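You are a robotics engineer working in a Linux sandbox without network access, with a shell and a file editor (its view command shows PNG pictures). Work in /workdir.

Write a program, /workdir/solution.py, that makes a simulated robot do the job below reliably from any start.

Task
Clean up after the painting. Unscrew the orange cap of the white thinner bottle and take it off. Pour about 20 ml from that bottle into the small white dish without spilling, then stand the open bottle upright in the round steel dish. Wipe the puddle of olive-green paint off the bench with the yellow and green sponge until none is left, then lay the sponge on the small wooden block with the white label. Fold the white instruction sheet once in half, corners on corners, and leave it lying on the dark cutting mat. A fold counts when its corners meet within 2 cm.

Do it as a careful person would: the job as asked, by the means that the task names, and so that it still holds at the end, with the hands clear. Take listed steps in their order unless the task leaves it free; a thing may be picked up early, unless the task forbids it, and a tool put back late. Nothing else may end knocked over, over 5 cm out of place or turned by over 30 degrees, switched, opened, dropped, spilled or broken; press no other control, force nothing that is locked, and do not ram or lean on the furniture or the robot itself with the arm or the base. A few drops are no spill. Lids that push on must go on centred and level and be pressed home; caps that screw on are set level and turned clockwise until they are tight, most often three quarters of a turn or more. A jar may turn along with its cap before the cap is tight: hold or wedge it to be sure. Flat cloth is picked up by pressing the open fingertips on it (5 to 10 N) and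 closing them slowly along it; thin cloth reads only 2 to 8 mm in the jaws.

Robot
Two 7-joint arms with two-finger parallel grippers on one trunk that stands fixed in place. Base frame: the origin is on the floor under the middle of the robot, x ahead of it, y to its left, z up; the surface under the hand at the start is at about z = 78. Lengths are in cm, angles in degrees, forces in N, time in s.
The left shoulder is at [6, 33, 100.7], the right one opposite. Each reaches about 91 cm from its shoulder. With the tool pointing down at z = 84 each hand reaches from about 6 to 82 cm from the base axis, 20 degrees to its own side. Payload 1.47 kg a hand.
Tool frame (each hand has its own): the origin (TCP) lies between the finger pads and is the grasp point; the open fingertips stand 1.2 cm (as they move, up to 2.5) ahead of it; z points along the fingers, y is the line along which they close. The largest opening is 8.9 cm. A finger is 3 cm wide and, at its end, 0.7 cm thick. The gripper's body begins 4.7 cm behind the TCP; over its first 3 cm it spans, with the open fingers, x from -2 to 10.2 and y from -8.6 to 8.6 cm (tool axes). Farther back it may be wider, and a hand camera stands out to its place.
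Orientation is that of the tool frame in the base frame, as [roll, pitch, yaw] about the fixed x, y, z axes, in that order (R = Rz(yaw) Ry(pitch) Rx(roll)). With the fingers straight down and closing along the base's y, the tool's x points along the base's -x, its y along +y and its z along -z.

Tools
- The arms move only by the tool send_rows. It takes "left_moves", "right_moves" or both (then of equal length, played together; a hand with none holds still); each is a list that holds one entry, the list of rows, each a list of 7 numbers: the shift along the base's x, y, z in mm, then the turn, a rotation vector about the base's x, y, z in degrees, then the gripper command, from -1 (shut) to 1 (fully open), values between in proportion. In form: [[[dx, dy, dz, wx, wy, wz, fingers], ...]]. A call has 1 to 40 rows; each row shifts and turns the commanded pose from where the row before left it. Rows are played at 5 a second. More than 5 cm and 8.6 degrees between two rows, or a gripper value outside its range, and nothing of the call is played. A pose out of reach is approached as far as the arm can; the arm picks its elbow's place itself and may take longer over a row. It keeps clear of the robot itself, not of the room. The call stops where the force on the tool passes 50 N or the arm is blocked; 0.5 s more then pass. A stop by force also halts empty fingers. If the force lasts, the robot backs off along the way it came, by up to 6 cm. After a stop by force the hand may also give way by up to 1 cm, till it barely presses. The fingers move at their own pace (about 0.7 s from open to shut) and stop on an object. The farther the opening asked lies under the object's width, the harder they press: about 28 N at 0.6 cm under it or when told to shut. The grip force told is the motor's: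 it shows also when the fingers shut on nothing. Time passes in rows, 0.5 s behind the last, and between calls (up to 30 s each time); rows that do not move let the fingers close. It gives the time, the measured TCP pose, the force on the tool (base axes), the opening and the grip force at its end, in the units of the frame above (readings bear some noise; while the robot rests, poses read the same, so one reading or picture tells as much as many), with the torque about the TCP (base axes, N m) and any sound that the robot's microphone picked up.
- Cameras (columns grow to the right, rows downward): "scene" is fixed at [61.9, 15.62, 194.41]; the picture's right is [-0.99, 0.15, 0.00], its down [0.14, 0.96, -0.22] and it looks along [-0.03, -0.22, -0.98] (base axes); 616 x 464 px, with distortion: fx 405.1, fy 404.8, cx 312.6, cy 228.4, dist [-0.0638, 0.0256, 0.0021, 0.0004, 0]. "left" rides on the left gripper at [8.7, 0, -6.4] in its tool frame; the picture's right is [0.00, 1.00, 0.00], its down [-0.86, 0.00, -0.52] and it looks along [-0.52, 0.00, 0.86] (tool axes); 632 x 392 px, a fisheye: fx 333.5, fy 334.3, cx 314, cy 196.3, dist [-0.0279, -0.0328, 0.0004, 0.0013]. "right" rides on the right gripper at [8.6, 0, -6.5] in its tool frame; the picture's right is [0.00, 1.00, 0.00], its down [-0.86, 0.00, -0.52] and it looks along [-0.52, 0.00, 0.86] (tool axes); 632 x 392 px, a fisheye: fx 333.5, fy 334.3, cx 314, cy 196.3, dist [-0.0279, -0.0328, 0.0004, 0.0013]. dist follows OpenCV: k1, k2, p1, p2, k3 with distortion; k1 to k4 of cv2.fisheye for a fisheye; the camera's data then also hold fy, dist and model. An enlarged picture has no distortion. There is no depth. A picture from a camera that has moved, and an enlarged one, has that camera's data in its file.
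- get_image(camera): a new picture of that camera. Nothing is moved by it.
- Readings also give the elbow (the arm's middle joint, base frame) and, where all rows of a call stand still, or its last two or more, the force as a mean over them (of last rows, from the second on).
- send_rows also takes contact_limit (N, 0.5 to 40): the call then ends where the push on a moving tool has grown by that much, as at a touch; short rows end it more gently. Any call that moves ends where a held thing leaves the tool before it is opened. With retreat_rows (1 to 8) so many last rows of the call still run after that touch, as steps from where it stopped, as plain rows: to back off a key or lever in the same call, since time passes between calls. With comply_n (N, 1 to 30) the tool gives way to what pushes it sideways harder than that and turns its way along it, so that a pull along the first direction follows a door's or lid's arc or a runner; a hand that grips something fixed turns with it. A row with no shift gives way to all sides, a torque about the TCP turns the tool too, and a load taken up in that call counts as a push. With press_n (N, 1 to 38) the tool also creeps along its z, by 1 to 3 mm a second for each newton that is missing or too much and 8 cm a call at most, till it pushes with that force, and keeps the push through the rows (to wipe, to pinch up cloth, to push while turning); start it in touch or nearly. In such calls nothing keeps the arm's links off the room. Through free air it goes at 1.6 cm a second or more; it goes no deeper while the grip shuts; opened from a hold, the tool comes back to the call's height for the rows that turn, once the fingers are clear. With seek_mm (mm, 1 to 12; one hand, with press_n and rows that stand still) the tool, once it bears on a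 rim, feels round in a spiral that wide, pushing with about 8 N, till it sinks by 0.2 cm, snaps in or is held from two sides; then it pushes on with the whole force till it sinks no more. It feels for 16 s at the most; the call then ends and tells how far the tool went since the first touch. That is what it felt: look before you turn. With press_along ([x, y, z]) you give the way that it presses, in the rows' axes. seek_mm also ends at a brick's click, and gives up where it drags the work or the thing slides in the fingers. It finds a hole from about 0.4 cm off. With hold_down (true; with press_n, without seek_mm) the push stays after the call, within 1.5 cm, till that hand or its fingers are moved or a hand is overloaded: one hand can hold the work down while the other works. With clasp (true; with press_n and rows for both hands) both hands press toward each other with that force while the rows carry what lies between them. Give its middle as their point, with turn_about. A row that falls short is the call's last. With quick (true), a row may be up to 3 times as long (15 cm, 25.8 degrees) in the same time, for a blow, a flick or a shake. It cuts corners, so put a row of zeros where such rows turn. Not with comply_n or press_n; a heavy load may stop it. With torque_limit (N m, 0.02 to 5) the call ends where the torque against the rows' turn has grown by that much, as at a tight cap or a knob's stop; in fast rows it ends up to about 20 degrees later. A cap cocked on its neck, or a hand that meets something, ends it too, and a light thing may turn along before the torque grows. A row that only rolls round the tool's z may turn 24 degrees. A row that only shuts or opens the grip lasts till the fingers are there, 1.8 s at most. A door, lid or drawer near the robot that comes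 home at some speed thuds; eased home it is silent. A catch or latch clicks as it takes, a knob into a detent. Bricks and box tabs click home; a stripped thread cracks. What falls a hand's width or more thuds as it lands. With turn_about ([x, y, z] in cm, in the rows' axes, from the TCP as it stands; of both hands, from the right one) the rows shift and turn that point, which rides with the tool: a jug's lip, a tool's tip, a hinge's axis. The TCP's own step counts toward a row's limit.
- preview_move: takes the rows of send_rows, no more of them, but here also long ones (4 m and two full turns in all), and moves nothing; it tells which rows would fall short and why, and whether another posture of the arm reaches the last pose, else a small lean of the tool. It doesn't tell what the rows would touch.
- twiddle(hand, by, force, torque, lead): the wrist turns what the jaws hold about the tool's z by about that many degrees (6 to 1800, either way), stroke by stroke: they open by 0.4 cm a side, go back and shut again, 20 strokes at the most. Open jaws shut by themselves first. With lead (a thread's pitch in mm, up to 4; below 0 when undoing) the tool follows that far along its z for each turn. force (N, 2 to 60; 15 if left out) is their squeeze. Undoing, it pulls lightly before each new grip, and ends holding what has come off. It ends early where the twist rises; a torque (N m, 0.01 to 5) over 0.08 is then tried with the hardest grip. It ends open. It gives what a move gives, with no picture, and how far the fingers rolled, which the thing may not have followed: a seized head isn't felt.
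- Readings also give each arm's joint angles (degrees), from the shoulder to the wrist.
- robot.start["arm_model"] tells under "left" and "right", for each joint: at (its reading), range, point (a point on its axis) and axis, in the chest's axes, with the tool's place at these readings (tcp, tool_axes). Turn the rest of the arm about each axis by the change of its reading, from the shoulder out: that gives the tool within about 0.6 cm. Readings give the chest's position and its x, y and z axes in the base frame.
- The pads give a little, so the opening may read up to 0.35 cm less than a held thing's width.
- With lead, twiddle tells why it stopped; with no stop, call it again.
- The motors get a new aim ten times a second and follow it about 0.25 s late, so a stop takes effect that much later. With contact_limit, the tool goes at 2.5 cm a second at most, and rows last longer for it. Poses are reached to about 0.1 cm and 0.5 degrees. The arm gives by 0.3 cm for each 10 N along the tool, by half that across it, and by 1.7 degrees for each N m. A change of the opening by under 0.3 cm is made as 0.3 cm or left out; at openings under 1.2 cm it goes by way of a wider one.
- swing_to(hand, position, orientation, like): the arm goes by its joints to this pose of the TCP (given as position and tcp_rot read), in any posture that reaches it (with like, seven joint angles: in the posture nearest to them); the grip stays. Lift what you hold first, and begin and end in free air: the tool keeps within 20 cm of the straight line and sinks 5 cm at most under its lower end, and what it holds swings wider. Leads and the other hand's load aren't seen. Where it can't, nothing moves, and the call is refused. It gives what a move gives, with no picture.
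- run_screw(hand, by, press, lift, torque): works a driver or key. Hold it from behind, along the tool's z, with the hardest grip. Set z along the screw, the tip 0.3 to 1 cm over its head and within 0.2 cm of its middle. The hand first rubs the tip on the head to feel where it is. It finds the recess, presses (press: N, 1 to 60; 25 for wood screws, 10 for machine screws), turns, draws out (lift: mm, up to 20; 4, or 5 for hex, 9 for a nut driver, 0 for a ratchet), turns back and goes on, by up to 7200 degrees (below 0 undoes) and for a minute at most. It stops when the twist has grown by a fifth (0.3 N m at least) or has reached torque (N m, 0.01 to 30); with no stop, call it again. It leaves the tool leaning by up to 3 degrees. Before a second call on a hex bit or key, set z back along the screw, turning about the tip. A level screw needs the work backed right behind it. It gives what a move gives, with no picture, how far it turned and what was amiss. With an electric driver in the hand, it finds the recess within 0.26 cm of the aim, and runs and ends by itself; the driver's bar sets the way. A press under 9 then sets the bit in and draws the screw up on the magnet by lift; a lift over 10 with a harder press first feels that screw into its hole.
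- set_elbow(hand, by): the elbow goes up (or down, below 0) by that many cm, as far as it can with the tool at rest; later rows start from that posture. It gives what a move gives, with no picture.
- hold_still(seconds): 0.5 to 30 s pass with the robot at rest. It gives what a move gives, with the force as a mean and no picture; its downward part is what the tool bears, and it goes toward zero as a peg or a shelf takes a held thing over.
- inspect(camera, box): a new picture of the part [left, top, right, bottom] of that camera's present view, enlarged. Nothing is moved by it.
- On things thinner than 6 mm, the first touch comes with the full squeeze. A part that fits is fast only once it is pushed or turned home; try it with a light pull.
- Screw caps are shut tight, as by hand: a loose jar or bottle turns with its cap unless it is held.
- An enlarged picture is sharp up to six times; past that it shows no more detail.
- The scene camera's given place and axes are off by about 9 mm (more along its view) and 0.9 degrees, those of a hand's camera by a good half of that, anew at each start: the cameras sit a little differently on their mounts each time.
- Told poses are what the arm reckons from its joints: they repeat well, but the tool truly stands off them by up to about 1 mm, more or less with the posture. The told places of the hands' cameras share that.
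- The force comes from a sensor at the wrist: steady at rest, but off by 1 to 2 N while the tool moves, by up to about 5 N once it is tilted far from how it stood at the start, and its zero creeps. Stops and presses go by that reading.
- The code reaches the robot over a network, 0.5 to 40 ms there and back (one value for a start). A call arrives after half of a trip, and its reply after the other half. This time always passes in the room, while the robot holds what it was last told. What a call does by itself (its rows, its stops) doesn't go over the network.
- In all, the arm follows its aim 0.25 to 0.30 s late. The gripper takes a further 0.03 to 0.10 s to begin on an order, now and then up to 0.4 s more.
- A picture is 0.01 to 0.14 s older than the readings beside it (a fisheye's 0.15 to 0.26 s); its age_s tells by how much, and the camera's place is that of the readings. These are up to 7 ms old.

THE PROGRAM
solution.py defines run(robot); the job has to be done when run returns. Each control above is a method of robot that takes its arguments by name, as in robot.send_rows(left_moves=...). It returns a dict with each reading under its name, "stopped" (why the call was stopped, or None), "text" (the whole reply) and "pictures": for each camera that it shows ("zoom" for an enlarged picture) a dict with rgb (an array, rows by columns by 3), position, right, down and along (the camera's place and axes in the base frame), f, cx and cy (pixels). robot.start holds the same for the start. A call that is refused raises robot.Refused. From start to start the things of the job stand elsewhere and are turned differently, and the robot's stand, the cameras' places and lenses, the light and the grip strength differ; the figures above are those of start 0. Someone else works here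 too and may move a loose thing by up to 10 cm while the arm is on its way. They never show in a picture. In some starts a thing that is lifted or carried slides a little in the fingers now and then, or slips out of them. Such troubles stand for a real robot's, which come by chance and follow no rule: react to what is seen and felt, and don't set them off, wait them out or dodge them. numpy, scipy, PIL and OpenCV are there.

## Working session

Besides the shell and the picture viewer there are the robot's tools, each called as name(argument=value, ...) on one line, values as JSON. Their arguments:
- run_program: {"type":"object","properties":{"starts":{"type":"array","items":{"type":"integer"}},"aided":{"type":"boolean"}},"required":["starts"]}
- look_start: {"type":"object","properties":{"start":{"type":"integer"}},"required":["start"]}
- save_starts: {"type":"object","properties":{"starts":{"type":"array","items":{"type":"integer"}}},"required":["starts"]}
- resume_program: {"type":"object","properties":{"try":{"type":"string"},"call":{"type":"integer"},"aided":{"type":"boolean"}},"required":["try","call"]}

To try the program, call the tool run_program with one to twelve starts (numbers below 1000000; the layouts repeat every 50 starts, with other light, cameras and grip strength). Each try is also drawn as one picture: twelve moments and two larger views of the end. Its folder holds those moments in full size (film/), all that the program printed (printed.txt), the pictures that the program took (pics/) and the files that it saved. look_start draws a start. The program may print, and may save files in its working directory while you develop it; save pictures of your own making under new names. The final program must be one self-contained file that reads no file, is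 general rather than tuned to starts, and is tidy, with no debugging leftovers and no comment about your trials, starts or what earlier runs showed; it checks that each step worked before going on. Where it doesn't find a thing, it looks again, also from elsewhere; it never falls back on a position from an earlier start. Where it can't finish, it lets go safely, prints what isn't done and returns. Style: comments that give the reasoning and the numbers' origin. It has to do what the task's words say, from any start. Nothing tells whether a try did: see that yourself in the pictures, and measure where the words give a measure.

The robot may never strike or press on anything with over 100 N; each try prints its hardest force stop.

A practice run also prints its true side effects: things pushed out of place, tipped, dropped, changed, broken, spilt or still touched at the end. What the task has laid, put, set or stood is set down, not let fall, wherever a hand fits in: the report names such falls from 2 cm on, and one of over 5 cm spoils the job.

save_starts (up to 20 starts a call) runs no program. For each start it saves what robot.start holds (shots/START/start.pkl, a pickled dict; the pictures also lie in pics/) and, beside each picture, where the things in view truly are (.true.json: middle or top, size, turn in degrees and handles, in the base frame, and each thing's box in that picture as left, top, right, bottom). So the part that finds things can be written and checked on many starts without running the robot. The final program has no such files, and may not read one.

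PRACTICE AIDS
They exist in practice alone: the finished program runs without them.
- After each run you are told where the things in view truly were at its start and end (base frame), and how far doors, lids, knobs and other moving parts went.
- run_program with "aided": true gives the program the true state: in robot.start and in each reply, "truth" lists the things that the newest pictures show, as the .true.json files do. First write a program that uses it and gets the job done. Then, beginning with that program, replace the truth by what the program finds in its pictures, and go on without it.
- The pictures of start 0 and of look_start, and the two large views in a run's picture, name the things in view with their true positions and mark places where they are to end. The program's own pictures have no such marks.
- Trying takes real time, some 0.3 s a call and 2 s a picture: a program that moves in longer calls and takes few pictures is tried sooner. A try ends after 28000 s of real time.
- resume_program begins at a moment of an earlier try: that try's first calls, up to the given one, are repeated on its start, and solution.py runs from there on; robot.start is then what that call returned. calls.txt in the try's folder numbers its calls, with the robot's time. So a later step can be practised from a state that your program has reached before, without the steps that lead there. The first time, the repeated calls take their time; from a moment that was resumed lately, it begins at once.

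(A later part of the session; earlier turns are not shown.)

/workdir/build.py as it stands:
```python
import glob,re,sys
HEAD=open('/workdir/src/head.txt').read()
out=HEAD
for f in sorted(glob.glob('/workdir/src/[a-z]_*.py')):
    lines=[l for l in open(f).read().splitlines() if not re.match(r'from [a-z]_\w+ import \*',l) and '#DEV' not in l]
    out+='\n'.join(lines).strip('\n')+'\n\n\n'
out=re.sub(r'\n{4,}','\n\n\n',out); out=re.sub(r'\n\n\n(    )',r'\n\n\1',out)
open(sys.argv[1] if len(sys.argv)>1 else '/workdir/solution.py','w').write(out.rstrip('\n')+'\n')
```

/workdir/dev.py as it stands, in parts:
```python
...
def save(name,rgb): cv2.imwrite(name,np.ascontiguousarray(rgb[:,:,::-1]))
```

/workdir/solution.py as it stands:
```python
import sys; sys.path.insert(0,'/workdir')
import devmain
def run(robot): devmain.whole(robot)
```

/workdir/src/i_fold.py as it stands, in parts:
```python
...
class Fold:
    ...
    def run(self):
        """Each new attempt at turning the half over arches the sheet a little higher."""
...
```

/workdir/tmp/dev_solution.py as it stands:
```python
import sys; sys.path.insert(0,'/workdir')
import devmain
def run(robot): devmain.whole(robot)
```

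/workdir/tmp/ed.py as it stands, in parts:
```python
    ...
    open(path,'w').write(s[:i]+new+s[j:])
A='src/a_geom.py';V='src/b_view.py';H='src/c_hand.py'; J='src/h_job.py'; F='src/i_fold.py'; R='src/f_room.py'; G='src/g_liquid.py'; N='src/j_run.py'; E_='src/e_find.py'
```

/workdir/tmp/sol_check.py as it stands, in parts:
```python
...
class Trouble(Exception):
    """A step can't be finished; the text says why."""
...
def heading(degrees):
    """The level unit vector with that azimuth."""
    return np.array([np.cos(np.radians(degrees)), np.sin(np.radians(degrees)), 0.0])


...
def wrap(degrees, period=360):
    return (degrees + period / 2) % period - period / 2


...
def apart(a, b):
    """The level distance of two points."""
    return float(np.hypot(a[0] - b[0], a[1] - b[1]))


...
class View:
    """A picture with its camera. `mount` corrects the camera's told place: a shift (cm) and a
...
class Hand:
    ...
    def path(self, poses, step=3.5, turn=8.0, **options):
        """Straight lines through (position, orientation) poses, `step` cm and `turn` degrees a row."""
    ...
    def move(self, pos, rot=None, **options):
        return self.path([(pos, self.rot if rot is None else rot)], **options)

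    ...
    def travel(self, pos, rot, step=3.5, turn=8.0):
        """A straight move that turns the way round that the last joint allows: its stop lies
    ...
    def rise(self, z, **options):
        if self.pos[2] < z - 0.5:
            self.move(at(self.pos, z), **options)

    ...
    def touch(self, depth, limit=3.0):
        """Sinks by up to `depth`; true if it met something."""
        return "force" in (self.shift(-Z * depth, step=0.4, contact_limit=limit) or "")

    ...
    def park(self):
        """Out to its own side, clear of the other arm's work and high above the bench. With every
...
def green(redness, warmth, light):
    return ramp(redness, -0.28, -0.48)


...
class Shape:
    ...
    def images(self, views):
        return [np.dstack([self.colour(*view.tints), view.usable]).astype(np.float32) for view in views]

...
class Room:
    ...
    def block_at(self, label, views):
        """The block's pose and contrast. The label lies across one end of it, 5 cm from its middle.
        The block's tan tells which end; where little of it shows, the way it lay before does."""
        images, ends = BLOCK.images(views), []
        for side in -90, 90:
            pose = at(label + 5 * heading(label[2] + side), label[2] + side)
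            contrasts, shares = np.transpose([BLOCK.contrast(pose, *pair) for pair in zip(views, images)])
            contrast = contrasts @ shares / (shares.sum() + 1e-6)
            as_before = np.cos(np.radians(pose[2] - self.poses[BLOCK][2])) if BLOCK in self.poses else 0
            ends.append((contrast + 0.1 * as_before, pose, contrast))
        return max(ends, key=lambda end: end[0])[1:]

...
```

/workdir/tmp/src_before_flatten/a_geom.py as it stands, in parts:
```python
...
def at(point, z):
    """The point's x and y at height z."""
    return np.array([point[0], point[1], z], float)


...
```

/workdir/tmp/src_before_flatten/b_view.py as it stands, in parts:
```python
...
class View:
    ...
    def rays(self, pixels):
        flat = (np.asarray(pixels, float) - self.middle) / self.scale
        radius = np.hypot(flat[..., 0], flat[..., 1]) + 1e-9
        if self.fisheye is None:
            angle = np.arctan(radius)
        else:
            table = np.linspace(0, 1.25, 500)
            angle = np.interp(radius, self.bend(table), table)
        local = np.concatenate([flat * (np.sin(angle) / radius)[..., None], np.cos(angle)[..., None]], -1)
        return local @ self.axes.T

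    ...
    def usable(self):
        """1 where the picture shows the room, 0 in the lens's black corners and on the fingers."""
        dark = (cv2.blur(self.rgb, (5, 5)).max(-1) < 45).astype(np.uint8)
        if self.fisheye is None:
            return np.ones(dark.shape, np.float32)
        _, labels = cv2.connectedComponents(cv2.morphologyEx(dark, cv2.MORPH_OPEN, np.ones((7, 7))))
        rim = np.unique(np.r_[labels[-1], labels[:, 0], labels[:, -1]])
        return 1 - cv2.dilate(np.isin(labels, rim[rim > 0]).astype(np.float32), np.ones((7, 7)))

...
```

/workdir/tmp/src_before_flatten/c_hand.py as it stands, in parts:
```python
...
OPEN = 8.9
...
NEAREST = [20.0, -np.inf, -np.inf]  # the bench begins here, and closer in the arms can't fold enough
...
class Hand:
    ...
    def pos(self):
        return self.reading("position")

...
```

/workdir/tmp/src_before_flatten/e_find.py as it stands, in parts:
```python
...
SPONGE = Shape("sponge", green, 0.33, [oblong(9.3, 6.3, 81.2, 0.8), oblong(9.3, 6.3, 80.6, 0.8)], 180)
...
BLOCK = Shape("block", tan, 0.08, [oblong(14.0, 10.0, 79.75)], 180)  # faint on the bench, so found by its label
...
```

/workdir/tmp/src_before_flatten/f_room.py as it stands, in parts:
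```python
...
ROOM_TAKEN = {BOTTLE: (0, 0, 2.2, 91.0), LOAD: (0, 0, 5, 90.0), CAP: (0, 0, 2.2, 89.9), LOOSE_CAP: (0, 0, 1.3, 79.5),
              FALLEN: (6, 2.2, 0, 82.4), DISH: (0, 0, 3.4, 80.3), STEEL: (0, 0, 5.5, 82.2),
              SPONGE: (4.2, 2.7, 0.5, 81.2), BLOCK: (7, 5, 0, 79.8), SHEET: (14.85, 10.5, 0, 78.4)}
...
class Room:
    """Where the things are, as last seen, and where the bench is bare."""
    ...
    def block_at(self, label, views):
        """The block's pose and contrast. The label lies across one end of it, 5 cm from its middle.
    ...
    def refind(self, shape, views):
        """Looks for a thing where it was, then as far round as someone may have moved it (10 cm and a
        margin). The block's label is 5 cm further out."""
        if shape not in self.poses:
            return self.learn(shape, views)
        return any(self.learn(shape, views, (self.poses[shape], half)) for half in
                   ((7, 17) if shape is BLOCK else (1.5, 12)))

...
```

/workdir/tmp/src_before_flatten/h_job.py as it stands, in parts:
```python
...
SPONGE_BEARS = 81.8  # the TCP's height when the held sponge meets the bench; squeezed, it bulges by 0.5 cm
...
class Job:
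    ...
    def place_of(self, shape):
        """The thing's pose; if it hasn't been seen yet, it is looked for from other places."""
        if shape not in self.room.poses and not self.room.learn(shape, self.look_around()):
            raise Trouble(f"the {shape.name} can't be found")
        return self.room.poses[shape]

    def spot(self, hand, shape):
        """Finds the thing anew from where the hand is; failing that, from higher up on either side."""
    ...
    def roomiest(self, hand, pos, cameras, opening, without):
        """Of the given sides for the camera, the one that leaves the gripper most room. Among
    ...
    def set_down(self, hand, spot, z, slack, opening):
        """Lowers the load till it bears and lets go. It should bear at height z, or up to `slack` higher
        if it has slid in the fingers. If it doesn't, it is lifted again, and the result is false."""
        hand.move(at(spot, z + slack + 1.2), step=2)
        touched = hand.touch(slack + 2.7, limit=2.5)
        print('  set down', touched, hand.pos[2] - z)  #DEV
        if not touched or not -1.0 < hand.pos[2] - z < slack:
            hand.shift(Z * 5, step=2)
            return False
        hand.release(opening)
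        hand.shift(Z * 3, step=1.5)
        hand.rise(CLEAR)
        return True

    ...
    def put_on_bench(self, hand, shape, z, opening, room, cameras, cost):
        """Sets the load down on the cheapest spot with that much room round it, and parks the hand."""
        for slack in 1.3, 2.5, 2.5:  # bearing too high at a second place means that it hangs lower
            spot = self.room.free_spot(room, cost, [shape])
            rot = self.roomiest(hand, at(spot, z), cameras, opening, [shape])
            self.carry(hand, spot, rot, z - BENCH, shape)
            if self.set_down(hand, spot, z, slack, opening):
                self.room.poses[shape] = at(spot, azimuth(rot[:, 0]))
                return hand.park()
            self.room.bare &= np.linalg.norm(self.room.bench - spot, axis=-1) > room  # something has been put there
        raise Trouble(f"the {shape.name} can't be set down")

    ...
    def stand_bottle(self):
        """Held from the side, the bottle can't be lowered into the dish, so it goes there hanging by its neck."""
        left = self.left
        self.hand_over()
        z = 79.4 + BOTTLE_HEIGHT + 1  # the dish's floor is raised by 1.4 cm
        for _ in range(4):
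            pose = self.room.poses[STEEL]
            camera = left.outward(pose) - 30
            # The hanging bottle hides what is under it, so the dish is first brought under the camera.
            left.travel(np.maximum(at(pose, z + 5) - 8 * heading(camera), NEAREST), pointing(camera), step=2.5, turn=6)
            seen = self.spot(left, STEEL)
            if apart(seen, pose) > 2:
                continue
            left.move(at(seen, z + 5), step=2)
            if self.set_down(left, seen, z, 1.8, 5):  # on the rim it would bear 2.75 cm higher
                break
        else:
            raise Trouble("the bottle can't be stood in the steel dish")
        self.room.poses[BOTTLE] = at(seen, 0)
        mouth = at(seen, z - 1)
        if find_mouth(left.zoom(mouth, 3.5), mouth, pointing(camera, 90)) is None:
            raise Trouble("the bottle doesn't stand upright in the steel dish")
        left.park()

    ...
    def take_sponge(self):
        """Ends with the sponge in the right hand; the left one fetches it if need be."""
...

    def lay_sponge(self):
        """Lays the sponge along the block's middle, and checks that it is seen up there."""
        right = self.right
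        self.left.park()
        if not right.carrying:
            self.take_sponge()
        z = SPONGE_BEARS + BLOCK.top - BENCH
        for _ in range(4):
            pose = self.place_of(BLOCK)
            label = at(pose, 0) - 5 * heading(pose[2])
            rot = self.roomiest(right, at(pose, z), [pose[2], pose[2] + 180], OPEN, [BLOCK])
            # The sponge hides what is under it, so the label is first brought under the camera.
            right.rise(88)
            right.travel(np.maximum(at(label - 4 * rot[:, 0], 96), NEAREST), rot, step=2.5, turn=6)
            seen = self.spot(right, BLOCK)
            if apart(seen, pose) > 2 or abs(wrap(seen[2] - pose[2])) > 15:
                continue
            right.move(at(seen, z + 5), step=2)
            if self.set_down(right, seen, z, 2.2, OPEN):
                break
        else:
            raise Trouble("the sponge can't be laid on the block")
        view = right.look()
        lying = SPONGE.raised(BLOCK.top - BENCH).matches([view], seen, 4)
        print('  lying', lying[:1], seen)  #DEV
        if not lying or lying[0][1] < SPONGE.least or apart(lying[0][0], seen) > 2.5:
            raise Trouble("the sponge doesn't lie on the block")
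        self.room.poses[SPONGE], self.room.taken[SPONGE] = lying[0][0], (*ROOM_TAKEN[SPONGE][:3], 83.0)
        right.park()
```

View /workdir/tmp/m.png

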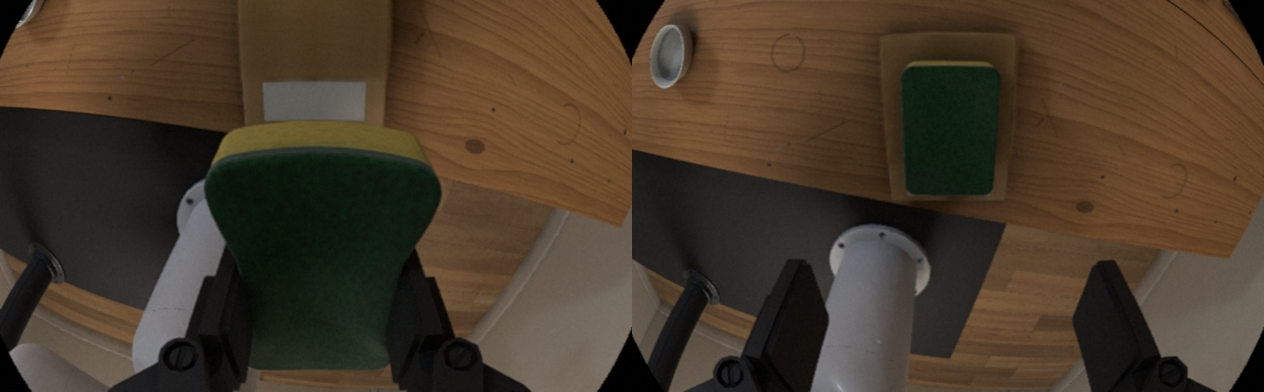

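```bash
cd /workdir && cat > tmp/usab.py <<'EOF'
import sys,json; sys.path.insert(0,'/workdir')
from dev import *
from e_find import *
from PIL import Image
def load(path):
    d=json.load(open(path+'.json')); d['rgb']=np.array(Image.open(path+'.png').convert('RGB')); return d
if __name__=='__main__':
    ims=[]
    for n in sys.argv[2:]:
        v=View(load(f'runs/{sys.argv[1]}/pics/{n}'))
        im=v.rgb.copy(); im[v.usable==0,0]=200; ims.append(im)
        print(v.rgb[120:140,310:330].mean((0,1)), v.rgb[250:270,30:60].mean((0,1)), v.rgb[330:350,150:170].mean((0,1)), v.rgb[0:8,0:8].mean((0,1)))
    save('tmp/m.png',np.hstack(ims))
EOF
python tmp/usab.py 056_start12039 233_right 241_right; cat runs/056_start12039/pics/241_right.json; grep -n "usable" src/*.py
```

```text
[103.97  89.18  45.15] [29.8  29.23 29.07] [114.9  113.93 117.8 ] [0.38 0.3  0.41]
[14.39 29.87 16.75] [30.32 28.55 27.19] [17.95 14.5  11.08] [0.45 0.56 0.52]
{"position": [35.64, -35.36, 104.52], "right": [0.2097, -0.9777, 0.0009], "down": [-0.8387, -0.1794, 0.5142], "along": [-0.5026, -0.1086, -0.8577], "f": 333.5, "cx": 314.0, "cy": 196.3, "fy": 334.3, "dist": [-0.0279, -0.0328, 0.0004, 0.0013], "model": "fisheye", "age_s": 0.224}src/b_view.py:64:    def usable(self):
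src/d_calib.py:20:        self.seen = self.draw(view.usable) > 0.99
src/e_find.py:98:        return [np.dstack([self.colour(*view.tints), view.usable]).astype(np.float32) for view in views]
src/e_find.py:181:    logs = np.concatenate([view.logs[view.usable > 0][::7] for view in views])
src/g_liquid.py:63:    inside = view.sample(view.usable, points).min(1) > 0.99
src/g_liquid.py:81:    return np.ma.array(view.sample(-view.logs[..., 0], points), mask=view.sample(view.usable, points) < 0.99)
```

View /workdir/tmp/m.png

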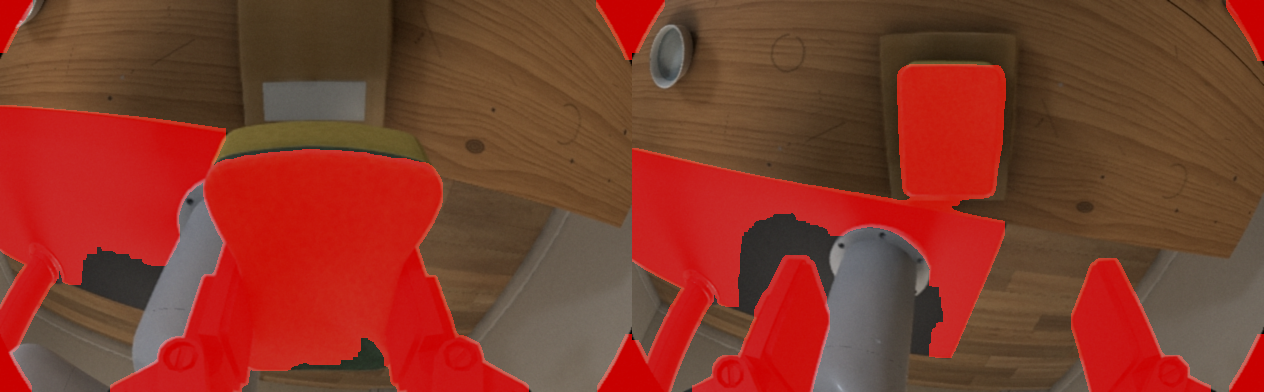

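```bash
cd /workdir && cat tmp/ed.py && python - <<'EOF'
import sys; sys.path.insert(0,'tmp')
def sub(p,a,b):
    s=open(p).read(); assert s.count(a)==1,(a,s.count(a)); open(p,'w').write(s.replace(a,b))
J='src/h_job.py'; V='src/b_view.py'
sub(V,'''        dark = (cv2.blur(self.rgb, (5, 5)).max(-1) < 45).astype(np.uint8)
        if self.fisheye is None:
            return np.ones(dark.shape, np.float32)
''','''        if self.fisheye is None:
            return np.ones(self.rgb.shape[:2], np.float32)
        rgb = cv2.blur(self.rgb, (5, 5))
        # In dim light the sponge is as dark as they are, but it has twice as much green as red.
        dark = ((rgb.max(-1) < 45) & (rgb[..., 1] < 1.5 * rgb[..., 0] + 2)).astype(np.uint8)
''')
sub(J,'''        hand.move(at(spot, z + slack + 1.2), step=2)
        touched = hand.touch(slack + 2.7, limit=2.5)
''','''        hand.move(at(spot, min(hand.pos[2], z + 5)), step=2)
        touched = hand.touch(hand.pos[2] - z + 1.5, limit=2.5)
''')
sub(J,'''        for slack in 1.3, 2.5, 2.5:  # bearing too high at a second place means that it hangs lower
''','''        # Bearing too high at a second place means that it has slid; by 4 cm, anything has left the fingers.
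        for slack in 1.3, 4.0, 4.0:
''')
sub(J,'''            left.move(at(seen, z + 5), step=2)
''','')
s=open(J).read()
old=s[s.index("    def lay_sponge(self):"):]
new='''    def lay_sponge(self):
        """Lays the sponge along the block's middle, and checks that it is seen up there."""
        right, room = self.right, self.room
        self.left.park()
        z = SPONGE_BEARS + BLOCK.top - BENCH
        for _ in range(5):
            if not right.carrying:
                self.take_sponge()
            pose = self.place_of(BLOCK)
            label = at(pose, 0) - 5 * heading(pose[2])
            rot = self.roomiest(right, at(pose, z), [pose[2], pose[2] + 180], OPEN, [BLOCK])
            # The sponge hides what is under it, so the label is first brought under the camera.
            right.rise(88)
            right.travel(np.maximum(at(label - 4 * rot[:, 0], 96), NEAREST), rot, step=2.5, turn=6)
            seen = self.spot(right, BLOCK)
            if apart(seen, pose) > 2 or abs(wrap(seen[2] - pose[2])) > 15:
                continue
            if self.set_down(right, seen, z, 2.2, OPEN):
                room.poses[SPONGE], room.taken[SPONGE] = seen, (*ROOM_TAKEN[SPONGE][:3], 83.0)
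                if apart(self.spot(right, SPONGE), seen) < 2.5:
                    return right.park()
        raise Trouble("the sponge can't be laid on the block")
'''
open(J,'w').write(s.replace(old,new))
EOF
cat > tmp/cmpmask.py <<'EOF'
import sys,glob,re,pickle,os,io,contextlib; sys.path.insert(0,'/workdir'); sys.path.insert(0,'/workdir/tmp')
from usab import *
from f_room import *
from multiprocessing import Pool
def old_usable(self):
    dark = (cv2.blur(self.rgb, (5, 5)).max(-1) < 45).astype(np.uint8)
    _, labels = cv2.connectedComponents(cv2.morphologyEx(dark, cv2.MORPH_OPEN, np.ones((7, 7))))
    rim = np.unique(np.r_[labels[-1], labels[:, 0], labels[:, -1]])
    return 1 - cv2.dilate(np.isin(labels, rim[rim > 0]).astype(np.float32), np.ones((7, 7)))
def one(run):
    log=open(run+'/log.txt').read()
    m=re.search(r'lying .*\] \[([^\]]*)\]\n',log)
    if not m or not os.path.exists(run+'/log.pkl'): return
    seen=np.array(m.group(1).split(),float)
    L=[e for e in pickle.load(open(run+'/log.pkl','rb')) if isinstance(e[0],float)]
    if not L: return
    mount,tone=L[0][3],L[0][4]
    ps=sorted(glob.glob(run+'/pics/*_right.png')); out=[]
    for i,p in enumerate(ps[:-1]):
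        d=load(p[:-4]); v=View(d,mount,tone)
        if (green(*v.tints)[230:330,270:360]>0.5).mean()>0.6: last=i
    res=[]
    for old in (1,0):
        v=View(load(ps[last][:-4]),mount,tone); w=View(load(ps[last+1][:-4]),mount,tone)
        if old: v.__dict__['usable']=old_usable(v); w.__dict__['usable']=old_usable(w)
        r=Room(); r.poses[BLOCK]=seen+[0.2,0.2,1]; buf=io.StringIO()
        with contextlib.redirect_stdout(buf):
            ok=r.refind(BLOCK,[v]); d=r.poses[BLOCK]-seen; c=r.block_at(r.poses[BLOCK]-5*heading(r.poses[BLOCK][2])-[0,0,90],[v])[1]
            r.poses[SPONGE]=seen; ok2=r.refind(SPONGE,[w]); d2=r.poses[SPONGE]-seen
        sc=re.findall(r'found (?:block|sponge) \[.*\] \[([\d.]+)',buf.getvalue())
        res.append(f"mask {v.usable[230:330,270:360].mean():.1f} {int(ok)} {np.hypot(*d[:2]):.2f} {wrap(d[2]):5.1f} tan {c:.2f} | {int(ok2)} {np.hypot(*d2[:2]):.1f} {sc}")
    return run[5:]+'  '+'  ||  '.join(res)
if __name__=='__main__':
    runs=sorted(r for r in glob.glob('runs/0[45]*') if os.path.exists(r+'/log.txt'))
    with Pool(6) as p:
        for r in p.imap(one,runs):
            if r: print(r)
EOF
OMP_NUM_THREADS=1 python tmp/cmpmask.py 2>&1 | tail -90
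```

```text
def sub(path,old,new):
    s=open(path).read()
    assert s.count(old)==1,(path,old,s.count(old))
    open(path,'w').write(s.replace(old,new))
def between(path,a,b,new):
    s=open(path).read(); i=s.index(a); j=s.index(b,i) if b else len(s)
    open(path,'w').write(s[:i]+new+s[j:])
A='src/a_geom.py';V='src/b_view.py';H='src/c_hand.py'; J='src/h_job.py'; F='src/i_fold.py'; R='src/f_room.py'; G='src/g_liquid.py'; N='src/j_run.py'; E_='src/e_find.py'
040_start2025  mask 0.5 1 0.03  -0.2 tan 0.34 | 1 0.1 ['0.71', '0.86']  ||  mask 0.9 1 0.03  -0.2 tan 0.21 | 1 0.1 ['0.71', '0.86']
040_start2028  mask 0.0 1 0.02  -0.1 tan 0.35 | 1 0.1 ['0.78', '0.83']  ||  mask 0.2 1 0.02  -0.1 tan 0.19 | 1 0.1 ['0.78', '0.83']
040_start3031  mask 0.0 1 0.02  -0.1 tan 0.35 | 1 0.4 ['0.77', '0.83']  ||  mask 0.4 1 0.02  -0.1 tan 0.18 | 1 0.4 ['0.77', '0.83']
040_start3032  mask 0.3 1 0.00  -0.0 tan 0.58 | 1 0.0 ['0.79', '0.95']  ||  mask 1.0 1 0.00  -0.0 tan 0.58 | 1 0.0 ['0.79', '0.95']
040_start4014  mask 0.3 1 0.00  -0.0 tan 0.61 | 1 0.2 ['0.79', '0.95']  ||  mask 0.6 1 0.00  -0.0 tan 0.61 | 1 0.2 ['0.79', '0.95']
040_start4018  mask 0.0 1 0.01  -0.0 tan 0.26 | 1 1.2 ['0.78', '0.82']  ||  mask 0.1 1 0.01  -0.0 tan 0.23 | 1 1.2 ['0.78', '0.82']
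040_start5003  mask 0.1 1 0.01   0.0 tan 0.53 | 1 0.1 ['0.87', '0.94']  ||  mask 0.8 1 0.01   0.0 tan 0.53 | 1 0.1 ['0.87', '0.94']
040_start5010  mask 0.2 1 0.02  -0.1 tan 0.31 | 1 0.2 ['0.71', '0.84']  ||  mask 0.7 1 0.02  -0.1 tan 0.20 | 1 0.2 ['0.71', '0.84']
043_start2020  mask 0.0 1 0.02   0.2 tan 0.45 | 1 0.1 ['0.79', '0.92']  ||  mask 0.9 1 0.02   0.2 tan 0.45 | 1 0.1 ['0.79', '0.92']
043_start2025  mask 0.1 1 0.01  -0.1 tan 0.32 | 1 0.1 ['0.72', '0.87']  ||  mask 0.6 1 0.01  -0.1 tan 0.20 | 1 0.1 ['0.72', '0.87']
043_start35  mask 0.0 1 0.02   0.1 tan 0.47 | 1 0.1 ['0.85', '0.93']  ||  mask 0.6 1 0.02   0.1 tan 0.47 | 1 0.1 ['0.85', '0.93']
043_start37  mask 0.1 1 0.06  -0.4 tan 0.54 | 1 0.2 ['0.75', '0.9']  ||  mask 0.6 1 0.06  -0.4 tan 0.54 | 1 0.2 ['0.75', '0.9']
043_start38  mask 0.0 1 0.02   0.1 tan 0.42 | 1 0.2 ['0.84', '0.89']  ||  mask 0.7 1 0.02   0.1 tan 0.21 | 1 0.2 ['0.84', '0.89']
043_start39  mask 0.0 1 0.00   0.1 tan 0.54 | 1 0.0 ['0.82', '0.85']  ||  mask 0.6 1 0.00   0.1 tan 0.54 | 1 0.0 ['0.82', '0.85']
043_start4015  mask 0.0 1 0.01   0.0 tan 0.44 | 1 1.0 ['0.85', '0.9']  ||  mask 1.0 1 0.01   0.0 tan 0.44 | 1 1.0 ['0.85', '0.9']
043_start4018  mask 0.4 1 0.01   0.1 tan 0.21 | 1 1.1 ['0.78', '0.82']  ||  mask 0.9 1 0.01   0.1 tan 0.20 | 1 1.1 ['0.78', '0.82']
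043_start5003  mask 0.0 1 0.01  -0.1 tan 0.56 | 1 0.2 ['0.86', '0.93']  ||  mask 0.6 1 0.01  -0.1 tan 0.56 | 1 0.2 ['0.86', '0.93']
045_start3031  mask 0.0 1 0.01  -0.0 tan 0.32 | 1 0.3 ['0.77', '0.86']  ||  mask 0.4 1 0.01  -0.0 tan 0.17 | 1 0.3 ['0.77', '0.86']
045_start8002  mask 0.0 1 0.01   0.1 tan 0.61 | 1 0.2 ['0.82', '0.94']  ||  mask 0.6 1 0.01   0.1 tan 0.61 | 1 0.2 ['0.82', '0.94']
045_start8004  mask 0.1 1 0.01  -0.1 tan 0.42 | 1 0.2 ['0.69', '0.9']  ||  mask 0.6 1 0.01  -0.1 tan 0.23 | 1 0.2 ['0.69', '0.9']
045_start8006  mask 0.0 1 0.04   0.3 tan 0.45 | 1 0.1 ['0.77', '0.85']  ||  mask 0.1 1 0.04   0.3 tan 0.32 | 1 0.1 ['0.77', '0.85']
045_start8013  mask 0.3 1 0.00  -0.0 tan 0.28 | 1 0.2 ['0.82', '0.87']  ||  mask 0.3 1 0.00  -0.0 tan 0.28 | 1 0.2 ['0.82', '0.87']
045_start8018  mask 0.1 1 0.01   0.1 tan 0.29 | 1 0.0 ['0.77', '0.8']  ||  mask 0.8 1 0.01   0.1 tan 0.16 | 1 0.0 ['0.77', '0.8']
045_start8022  mask 0.0 1 0.01  -0.1 tan 0.54 | 1 0.0 ['0.83', '0.9']  ||  mask 0.7 1 0.01  -0.1 tan 0.54 | 1 0.0 ['0.83', '0.9']
045_start8024  mask 0.0 1 0.01  -0.0 tan 0.46 | 1 0.2 ['0.8', '0.87']  ||  mask 0.4 1 0.01  -0.0 tan 0.31 | 1 0.2 ['0.8', '0.87']
045_start8025  mask 0.2 1 0.02   0.0 tan 0.36 | 1 0.2 ['0.74', '0.93']  ||  mask 0.4 1 0.02   0.0 tan 0.19 | 1 0.2 ['0.74', '0.93']
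045_start8029  mask 0.0 1 0.00   0.0 tan 0.48 | 1 0.2 ['0.79', '0.93']  ||  mask 0.6 1 0.00   0.0 tan 0.48 | 1 0.2 ['0.79', '0.93']
045_start8034  mask 1.0 1 0.02  -0.3 tan 0.22 | 1 0.2 ['0.71', '0.87']  ||  mask 1.0 1 0.02  -0.3 tan 0.22 | 1 0.2 ['0.71', '0.87']
054_start11000  mask 0.1 1 0.01  -0.0 tan 0.58 | 1 0.2 ['0.71', '0.81']  ||  mask 0.5 1 0.01  -0.0 tan 0.58 | 1 0.2 ['0.71', '0.81']
054_start11017  mask 0.0 1 0.01   0.2 tan 0.55 | 1 0.2 ['0.83', '0.94']  ||  mask 0.4 1 0.01   0.2 tan 0.55 | 1 0.2 ['0.83', '0.94']
054_start11019  mask 0.1 1 0.01  -0.0 tan 0.29 | 1 0.2 ['0.79', '0.84']  ||  mask 0.7 1 0.01  -0.0 tan 0.18 | 1 0.2 ['0.79', '0.84']
054_start11020  mask 0.0 1 0.01  -0.2 tan 0.49 | 1 0.1 ['0.79', '0.95']  ||  mask 0.4 1 0.01  -0.2 tan 0.49 | 1 0.1 ['0.79', '0.95']
054_start11021  mask 0.1 1 0.00   0.1 tan 0.45 | 1 0.2 ['0.81', '0.96']  ||  mask 0.7 1 0.00   0.1 tan 0.45 | 1 0.2 ['0.81', '0.96']
054_start11023  mask 0.0 1 0.08   0.8 tan 0.38 | 1 0.3 ['0.79', '0.86']  ||  mask 0.7 1 0.08   0.8 tan 0.21 | 1 0.3 ['0.79', '0.86']
054_start11026  mask 0.3 1 0.01   0.1 tan 0.58 | 1 0.1 ['0.77', '0.96']  ||  mask 0.6 1 0.01   0.1 tan 0.58 | 1 0.1 ['0.77', '0.96']
054_start11027  mask 0.1 1 0.05  -0.2 tan 0.25 | 1 0.0 ['0.71', '0.85']  ||  mask 0.6 1 0.05  -0.2 tan 0.25 | 1 0.0 ['0.71', '0.85']
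054_start11028  mask 0.0 1 0.03   0.1 tan 0.33 | 1 0.1 ['0.76', '0.78']  ||  mask 0.7 1 0.03   0.1 tan 0.19 | 1 0.1 ['0.76', '0.78']
054_start11030  mask 0.4 1 0.04  -0.4 tan 0.35 | 1 0.0 ['0.77', '0.85']  ||  mask 0.5 1 0.04  -0.4 tan 0.25 | 1 0.0 ['0.77', '0.85']
054_start11032  mask 0.0 1 0.02   0.2 tan 0.56 | 1 0.1 ['0.82', '0.89']  ||  mask 0.6 1 0.02   0.2 tan 0.56 | 1 0.1 ['0.82', '0.89']
054_start11033  mask 0.0 1 0.00   0.1 tan 0.56 | 1 0.2 ['0.86', '0.91']  ||  mask 0.2 1 0.00   0.1 tan 0.56 | 1 0.2 ['0.86', '0.91']
056_start12002  mask 0.0 1 0.03   0.2 tan 0.62 | 1 0.1 ['0.79', '0.95']  ||  mask 0.4 1 0.03   0.2 tan 0.62 | 1 0.1 ['0.79', '0.95']
056_start12005  mask 0.0 1 0.02   0.1 tan 0.43 | 1 0.2 ['0.81', '0.89']  ||  mask 0.9 1 0.02   0.1 tan 0.22 | 1 0.2 ['0.81', '0.89']
056_start12009  mask 0.0 1 0.01  -0.1 tan 0.49 | 1 0.1 ['0.83', '0.88']  ||  mask 0.5 1 0.01  -0.1 tan 0.49 | 1 0.1 ['0.83', '0.88']
056_start12012  mask 0.4 1 0.02  -0.1 tan 0.62 | 1 0.3 ['0.77', '0.94']  ||  mask 0.9 1 0.02  -0.1 tan 0.62 | 1 0.3 ['0.77', '0.94']
056_start12014  mask 0.1 1 0.01   0.0 tan 0.54 | 1 0.2 ['0.75', '0.93']  ||  mask 0.6 1 0.01   0.0 tan 0.55 | 1 0.2 ['0.75', '0.93']
056_start12024  mask 0.0 1 0.00   0.0 tan 0.50 | 1 0.1 ['0.86', '0.86']  ||  mask 0.5 1 0.00   0.0 tan 0.30 | 1 0.1 ['0.86', '0.86']
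056_start12029  mask 0.0 1 0.01  -0.1 tan 0.56 | 1 0.1 ['0.82', '0.85']  ||  mask 0.7 1 0.01  -0.1 tan 0.56 | 1 0.1 ['0.82', '0.85']
056_start12034  mask 0.5 1 0.05  -0.3 tan 0.36 | 1 0.1 ['0.69', '0.76']  ||  mask 0.9 1 0.05  -0.3 tan 0.22 | 1 0.1 ['0.69', '0.76']
056_start12036  mask 0.5 1 0.01  -0.0 tan 0.36 | 1 0.1 ['0.66', '0.73']  ||  mask 0.9 1 0.01  -0.0 tan 0.22 | 1 0.1 ['0.66', '0.73']
056_start12039  mask 0.0 1 0.01   0.0 tan 0.39 | 0 0.0 ['0.83']  ||  mask 0.6 1 0.01   0.0 tan 0.39 | 1 0.3 ['0.83', '0.94']
```

```bash
cd /workdir && python - <<'EOF'
import sys; sys.path.insert(0,'tmp')
from ed import *
sub(R,'''        images, ends = BLOCK.images(views), []
''','''        images, ends = BLOCK.images(views), []
        for view, image in zip(views, images):
            image[..., 1] *= 1 - green(*view.tints)  # what a sponge in the hand hides isn't seen
''')
EOF
OMP_NUM_THREADS=1 python tmp/cmpmask.py 2>&1 | sed -E 's/ mask.*\|\| //' | awk '{print $1,$4,$5,$6,$8,$10,$11,$12,$13}' | sort -k5 -n | head -12; cat data.py | head -40; ls tmp/*.py | tr '\n' ' '; ls shots | tr '\n' ' '
```

```text
040_start4018 1 0.01 -0.0 0.26 1 1.2 ['0.78', '0.82']
043_start4018 1 0.01 0.1 0.29 1 1.1 ['0.78', '0.82']
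045_start8018 1 0.01 0.1 0.29 1 0.0 ['0.77', '0.8']
054_start11019 1 0.01 -0.0 0.29 1 0.2 ['0.79', '0.84']
045_start3031 1 0.01 -0.0 0.31 1 0.3 ['0.77', '0.86']
043_start2025 1 0.01 -0.1 0.32 1 0.1 ['0.72', '0.87']
054_start11028 1 0.03 0.1 0.32 1 0.1 ['0.76', '0.78']
040_start3031 1 0.02 -0.1 0.33 1 0.4 ['0.77', '0.83']
040_start2025 1 0.03 -0.2 0.34 1 0.1 ['0.71', '0.86']
040_start2028 1 0.02 -0.1 0.34 1 0.1 ['0.78', '0.83']
040_start5010 1 0.02 -0.1 0.34 1 0.2 ['0.71', '0.84']
045_start8025 1 0.02 0.0 0.36 1 0.2 ['0.74', '0.93']
import sys,pickle,glob; sys.path.insert(0,'/workdir')
from dev import *
def load(s): return pickle.load(open(f'/workdir/runs/022_start{s}/data.pkl','rb'))
STARTS=[0,5,8,9,12,16,19,21,27,33,35,36]
def sheetimg(ims,cols,labels=None):
    h=max(i.shape[0] for i in ims); w=max(i.shape[1] for i in ims); rows=(len(ims)+cols-1)//cols
    o=np.zeros((rows*h,cols*w,3),np.uint8)
    for k,i in enumerate(ims):
        if i.ndim==2: i=np.dstack([i]*3)
        i=np.ascontiguousarray(i.astype(np.uint8))
        if labels: cv2.putText(i,str(labels[k]),(3,14),0,0.5,(255,255,0),1)
        o[k//cols*h:k//cols*h+i.shape[0],k%cols*w:k%cols*w+i.shape[1]]=i
    save('/workdir/tmp/m.png',o)
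tmp/c1.py tmp/c2.py tmp/c3.py tmp/c4.py tmp/c5.py tmp/cmpmask.py tmp/d1.py tmp/dev_solution.py tmp/e1.py tmp/e2.py tmp/e3.py tmp/e4.py tmp/ed.py tmp/hold.py tmp/i_fold_old.py tmp/i_fold_v2.py tmp/k1.py tmp/k2.py tmp/k3.py tmp/kin.py tmp/l1.py tmp/l2.py tmp/lv.py tmp/ly.py tmp/ly2.py tmp/mont.py tmp/mouth.py tmp/mouthdata.py tmp/moved.py tmp/p2.py tmp/p3.py tmp/p4.py tmp/plans.py tmp/pr.py tmp/prof.py tmp/rooms.py tmp/showfold.py tmp/showpaint.py tmp/sol_check.py tmp/solution_046.py tmp/t1.py tmp/tfall.py tmp/tmouth.py tmp/tmouth2.py tmp/tpour.py tmp/tr2.py tmp/trace.py tmp/usab.py 0 1 10 11 12 13 14 15 16 17 18 19 2 20 21 22 23 24 25 26 27 28 29 3 30 31 32 33 34 35 36 37 38 39 4 5 6 7 8 9 
```

```bash
cd /workdir && python build.py tmp/sol_check.py && python -c "
import importlib.util as u
s=u.spec_from_file_location('m','tmp/sol_check.py'); m=u.module_from_spec(s); s.loader.exec_module(m); print('ok')"; awk 'length>120' tmp/sol_check.py; cp tmp/dev_solution.py solution.py
```

```text
ok
```

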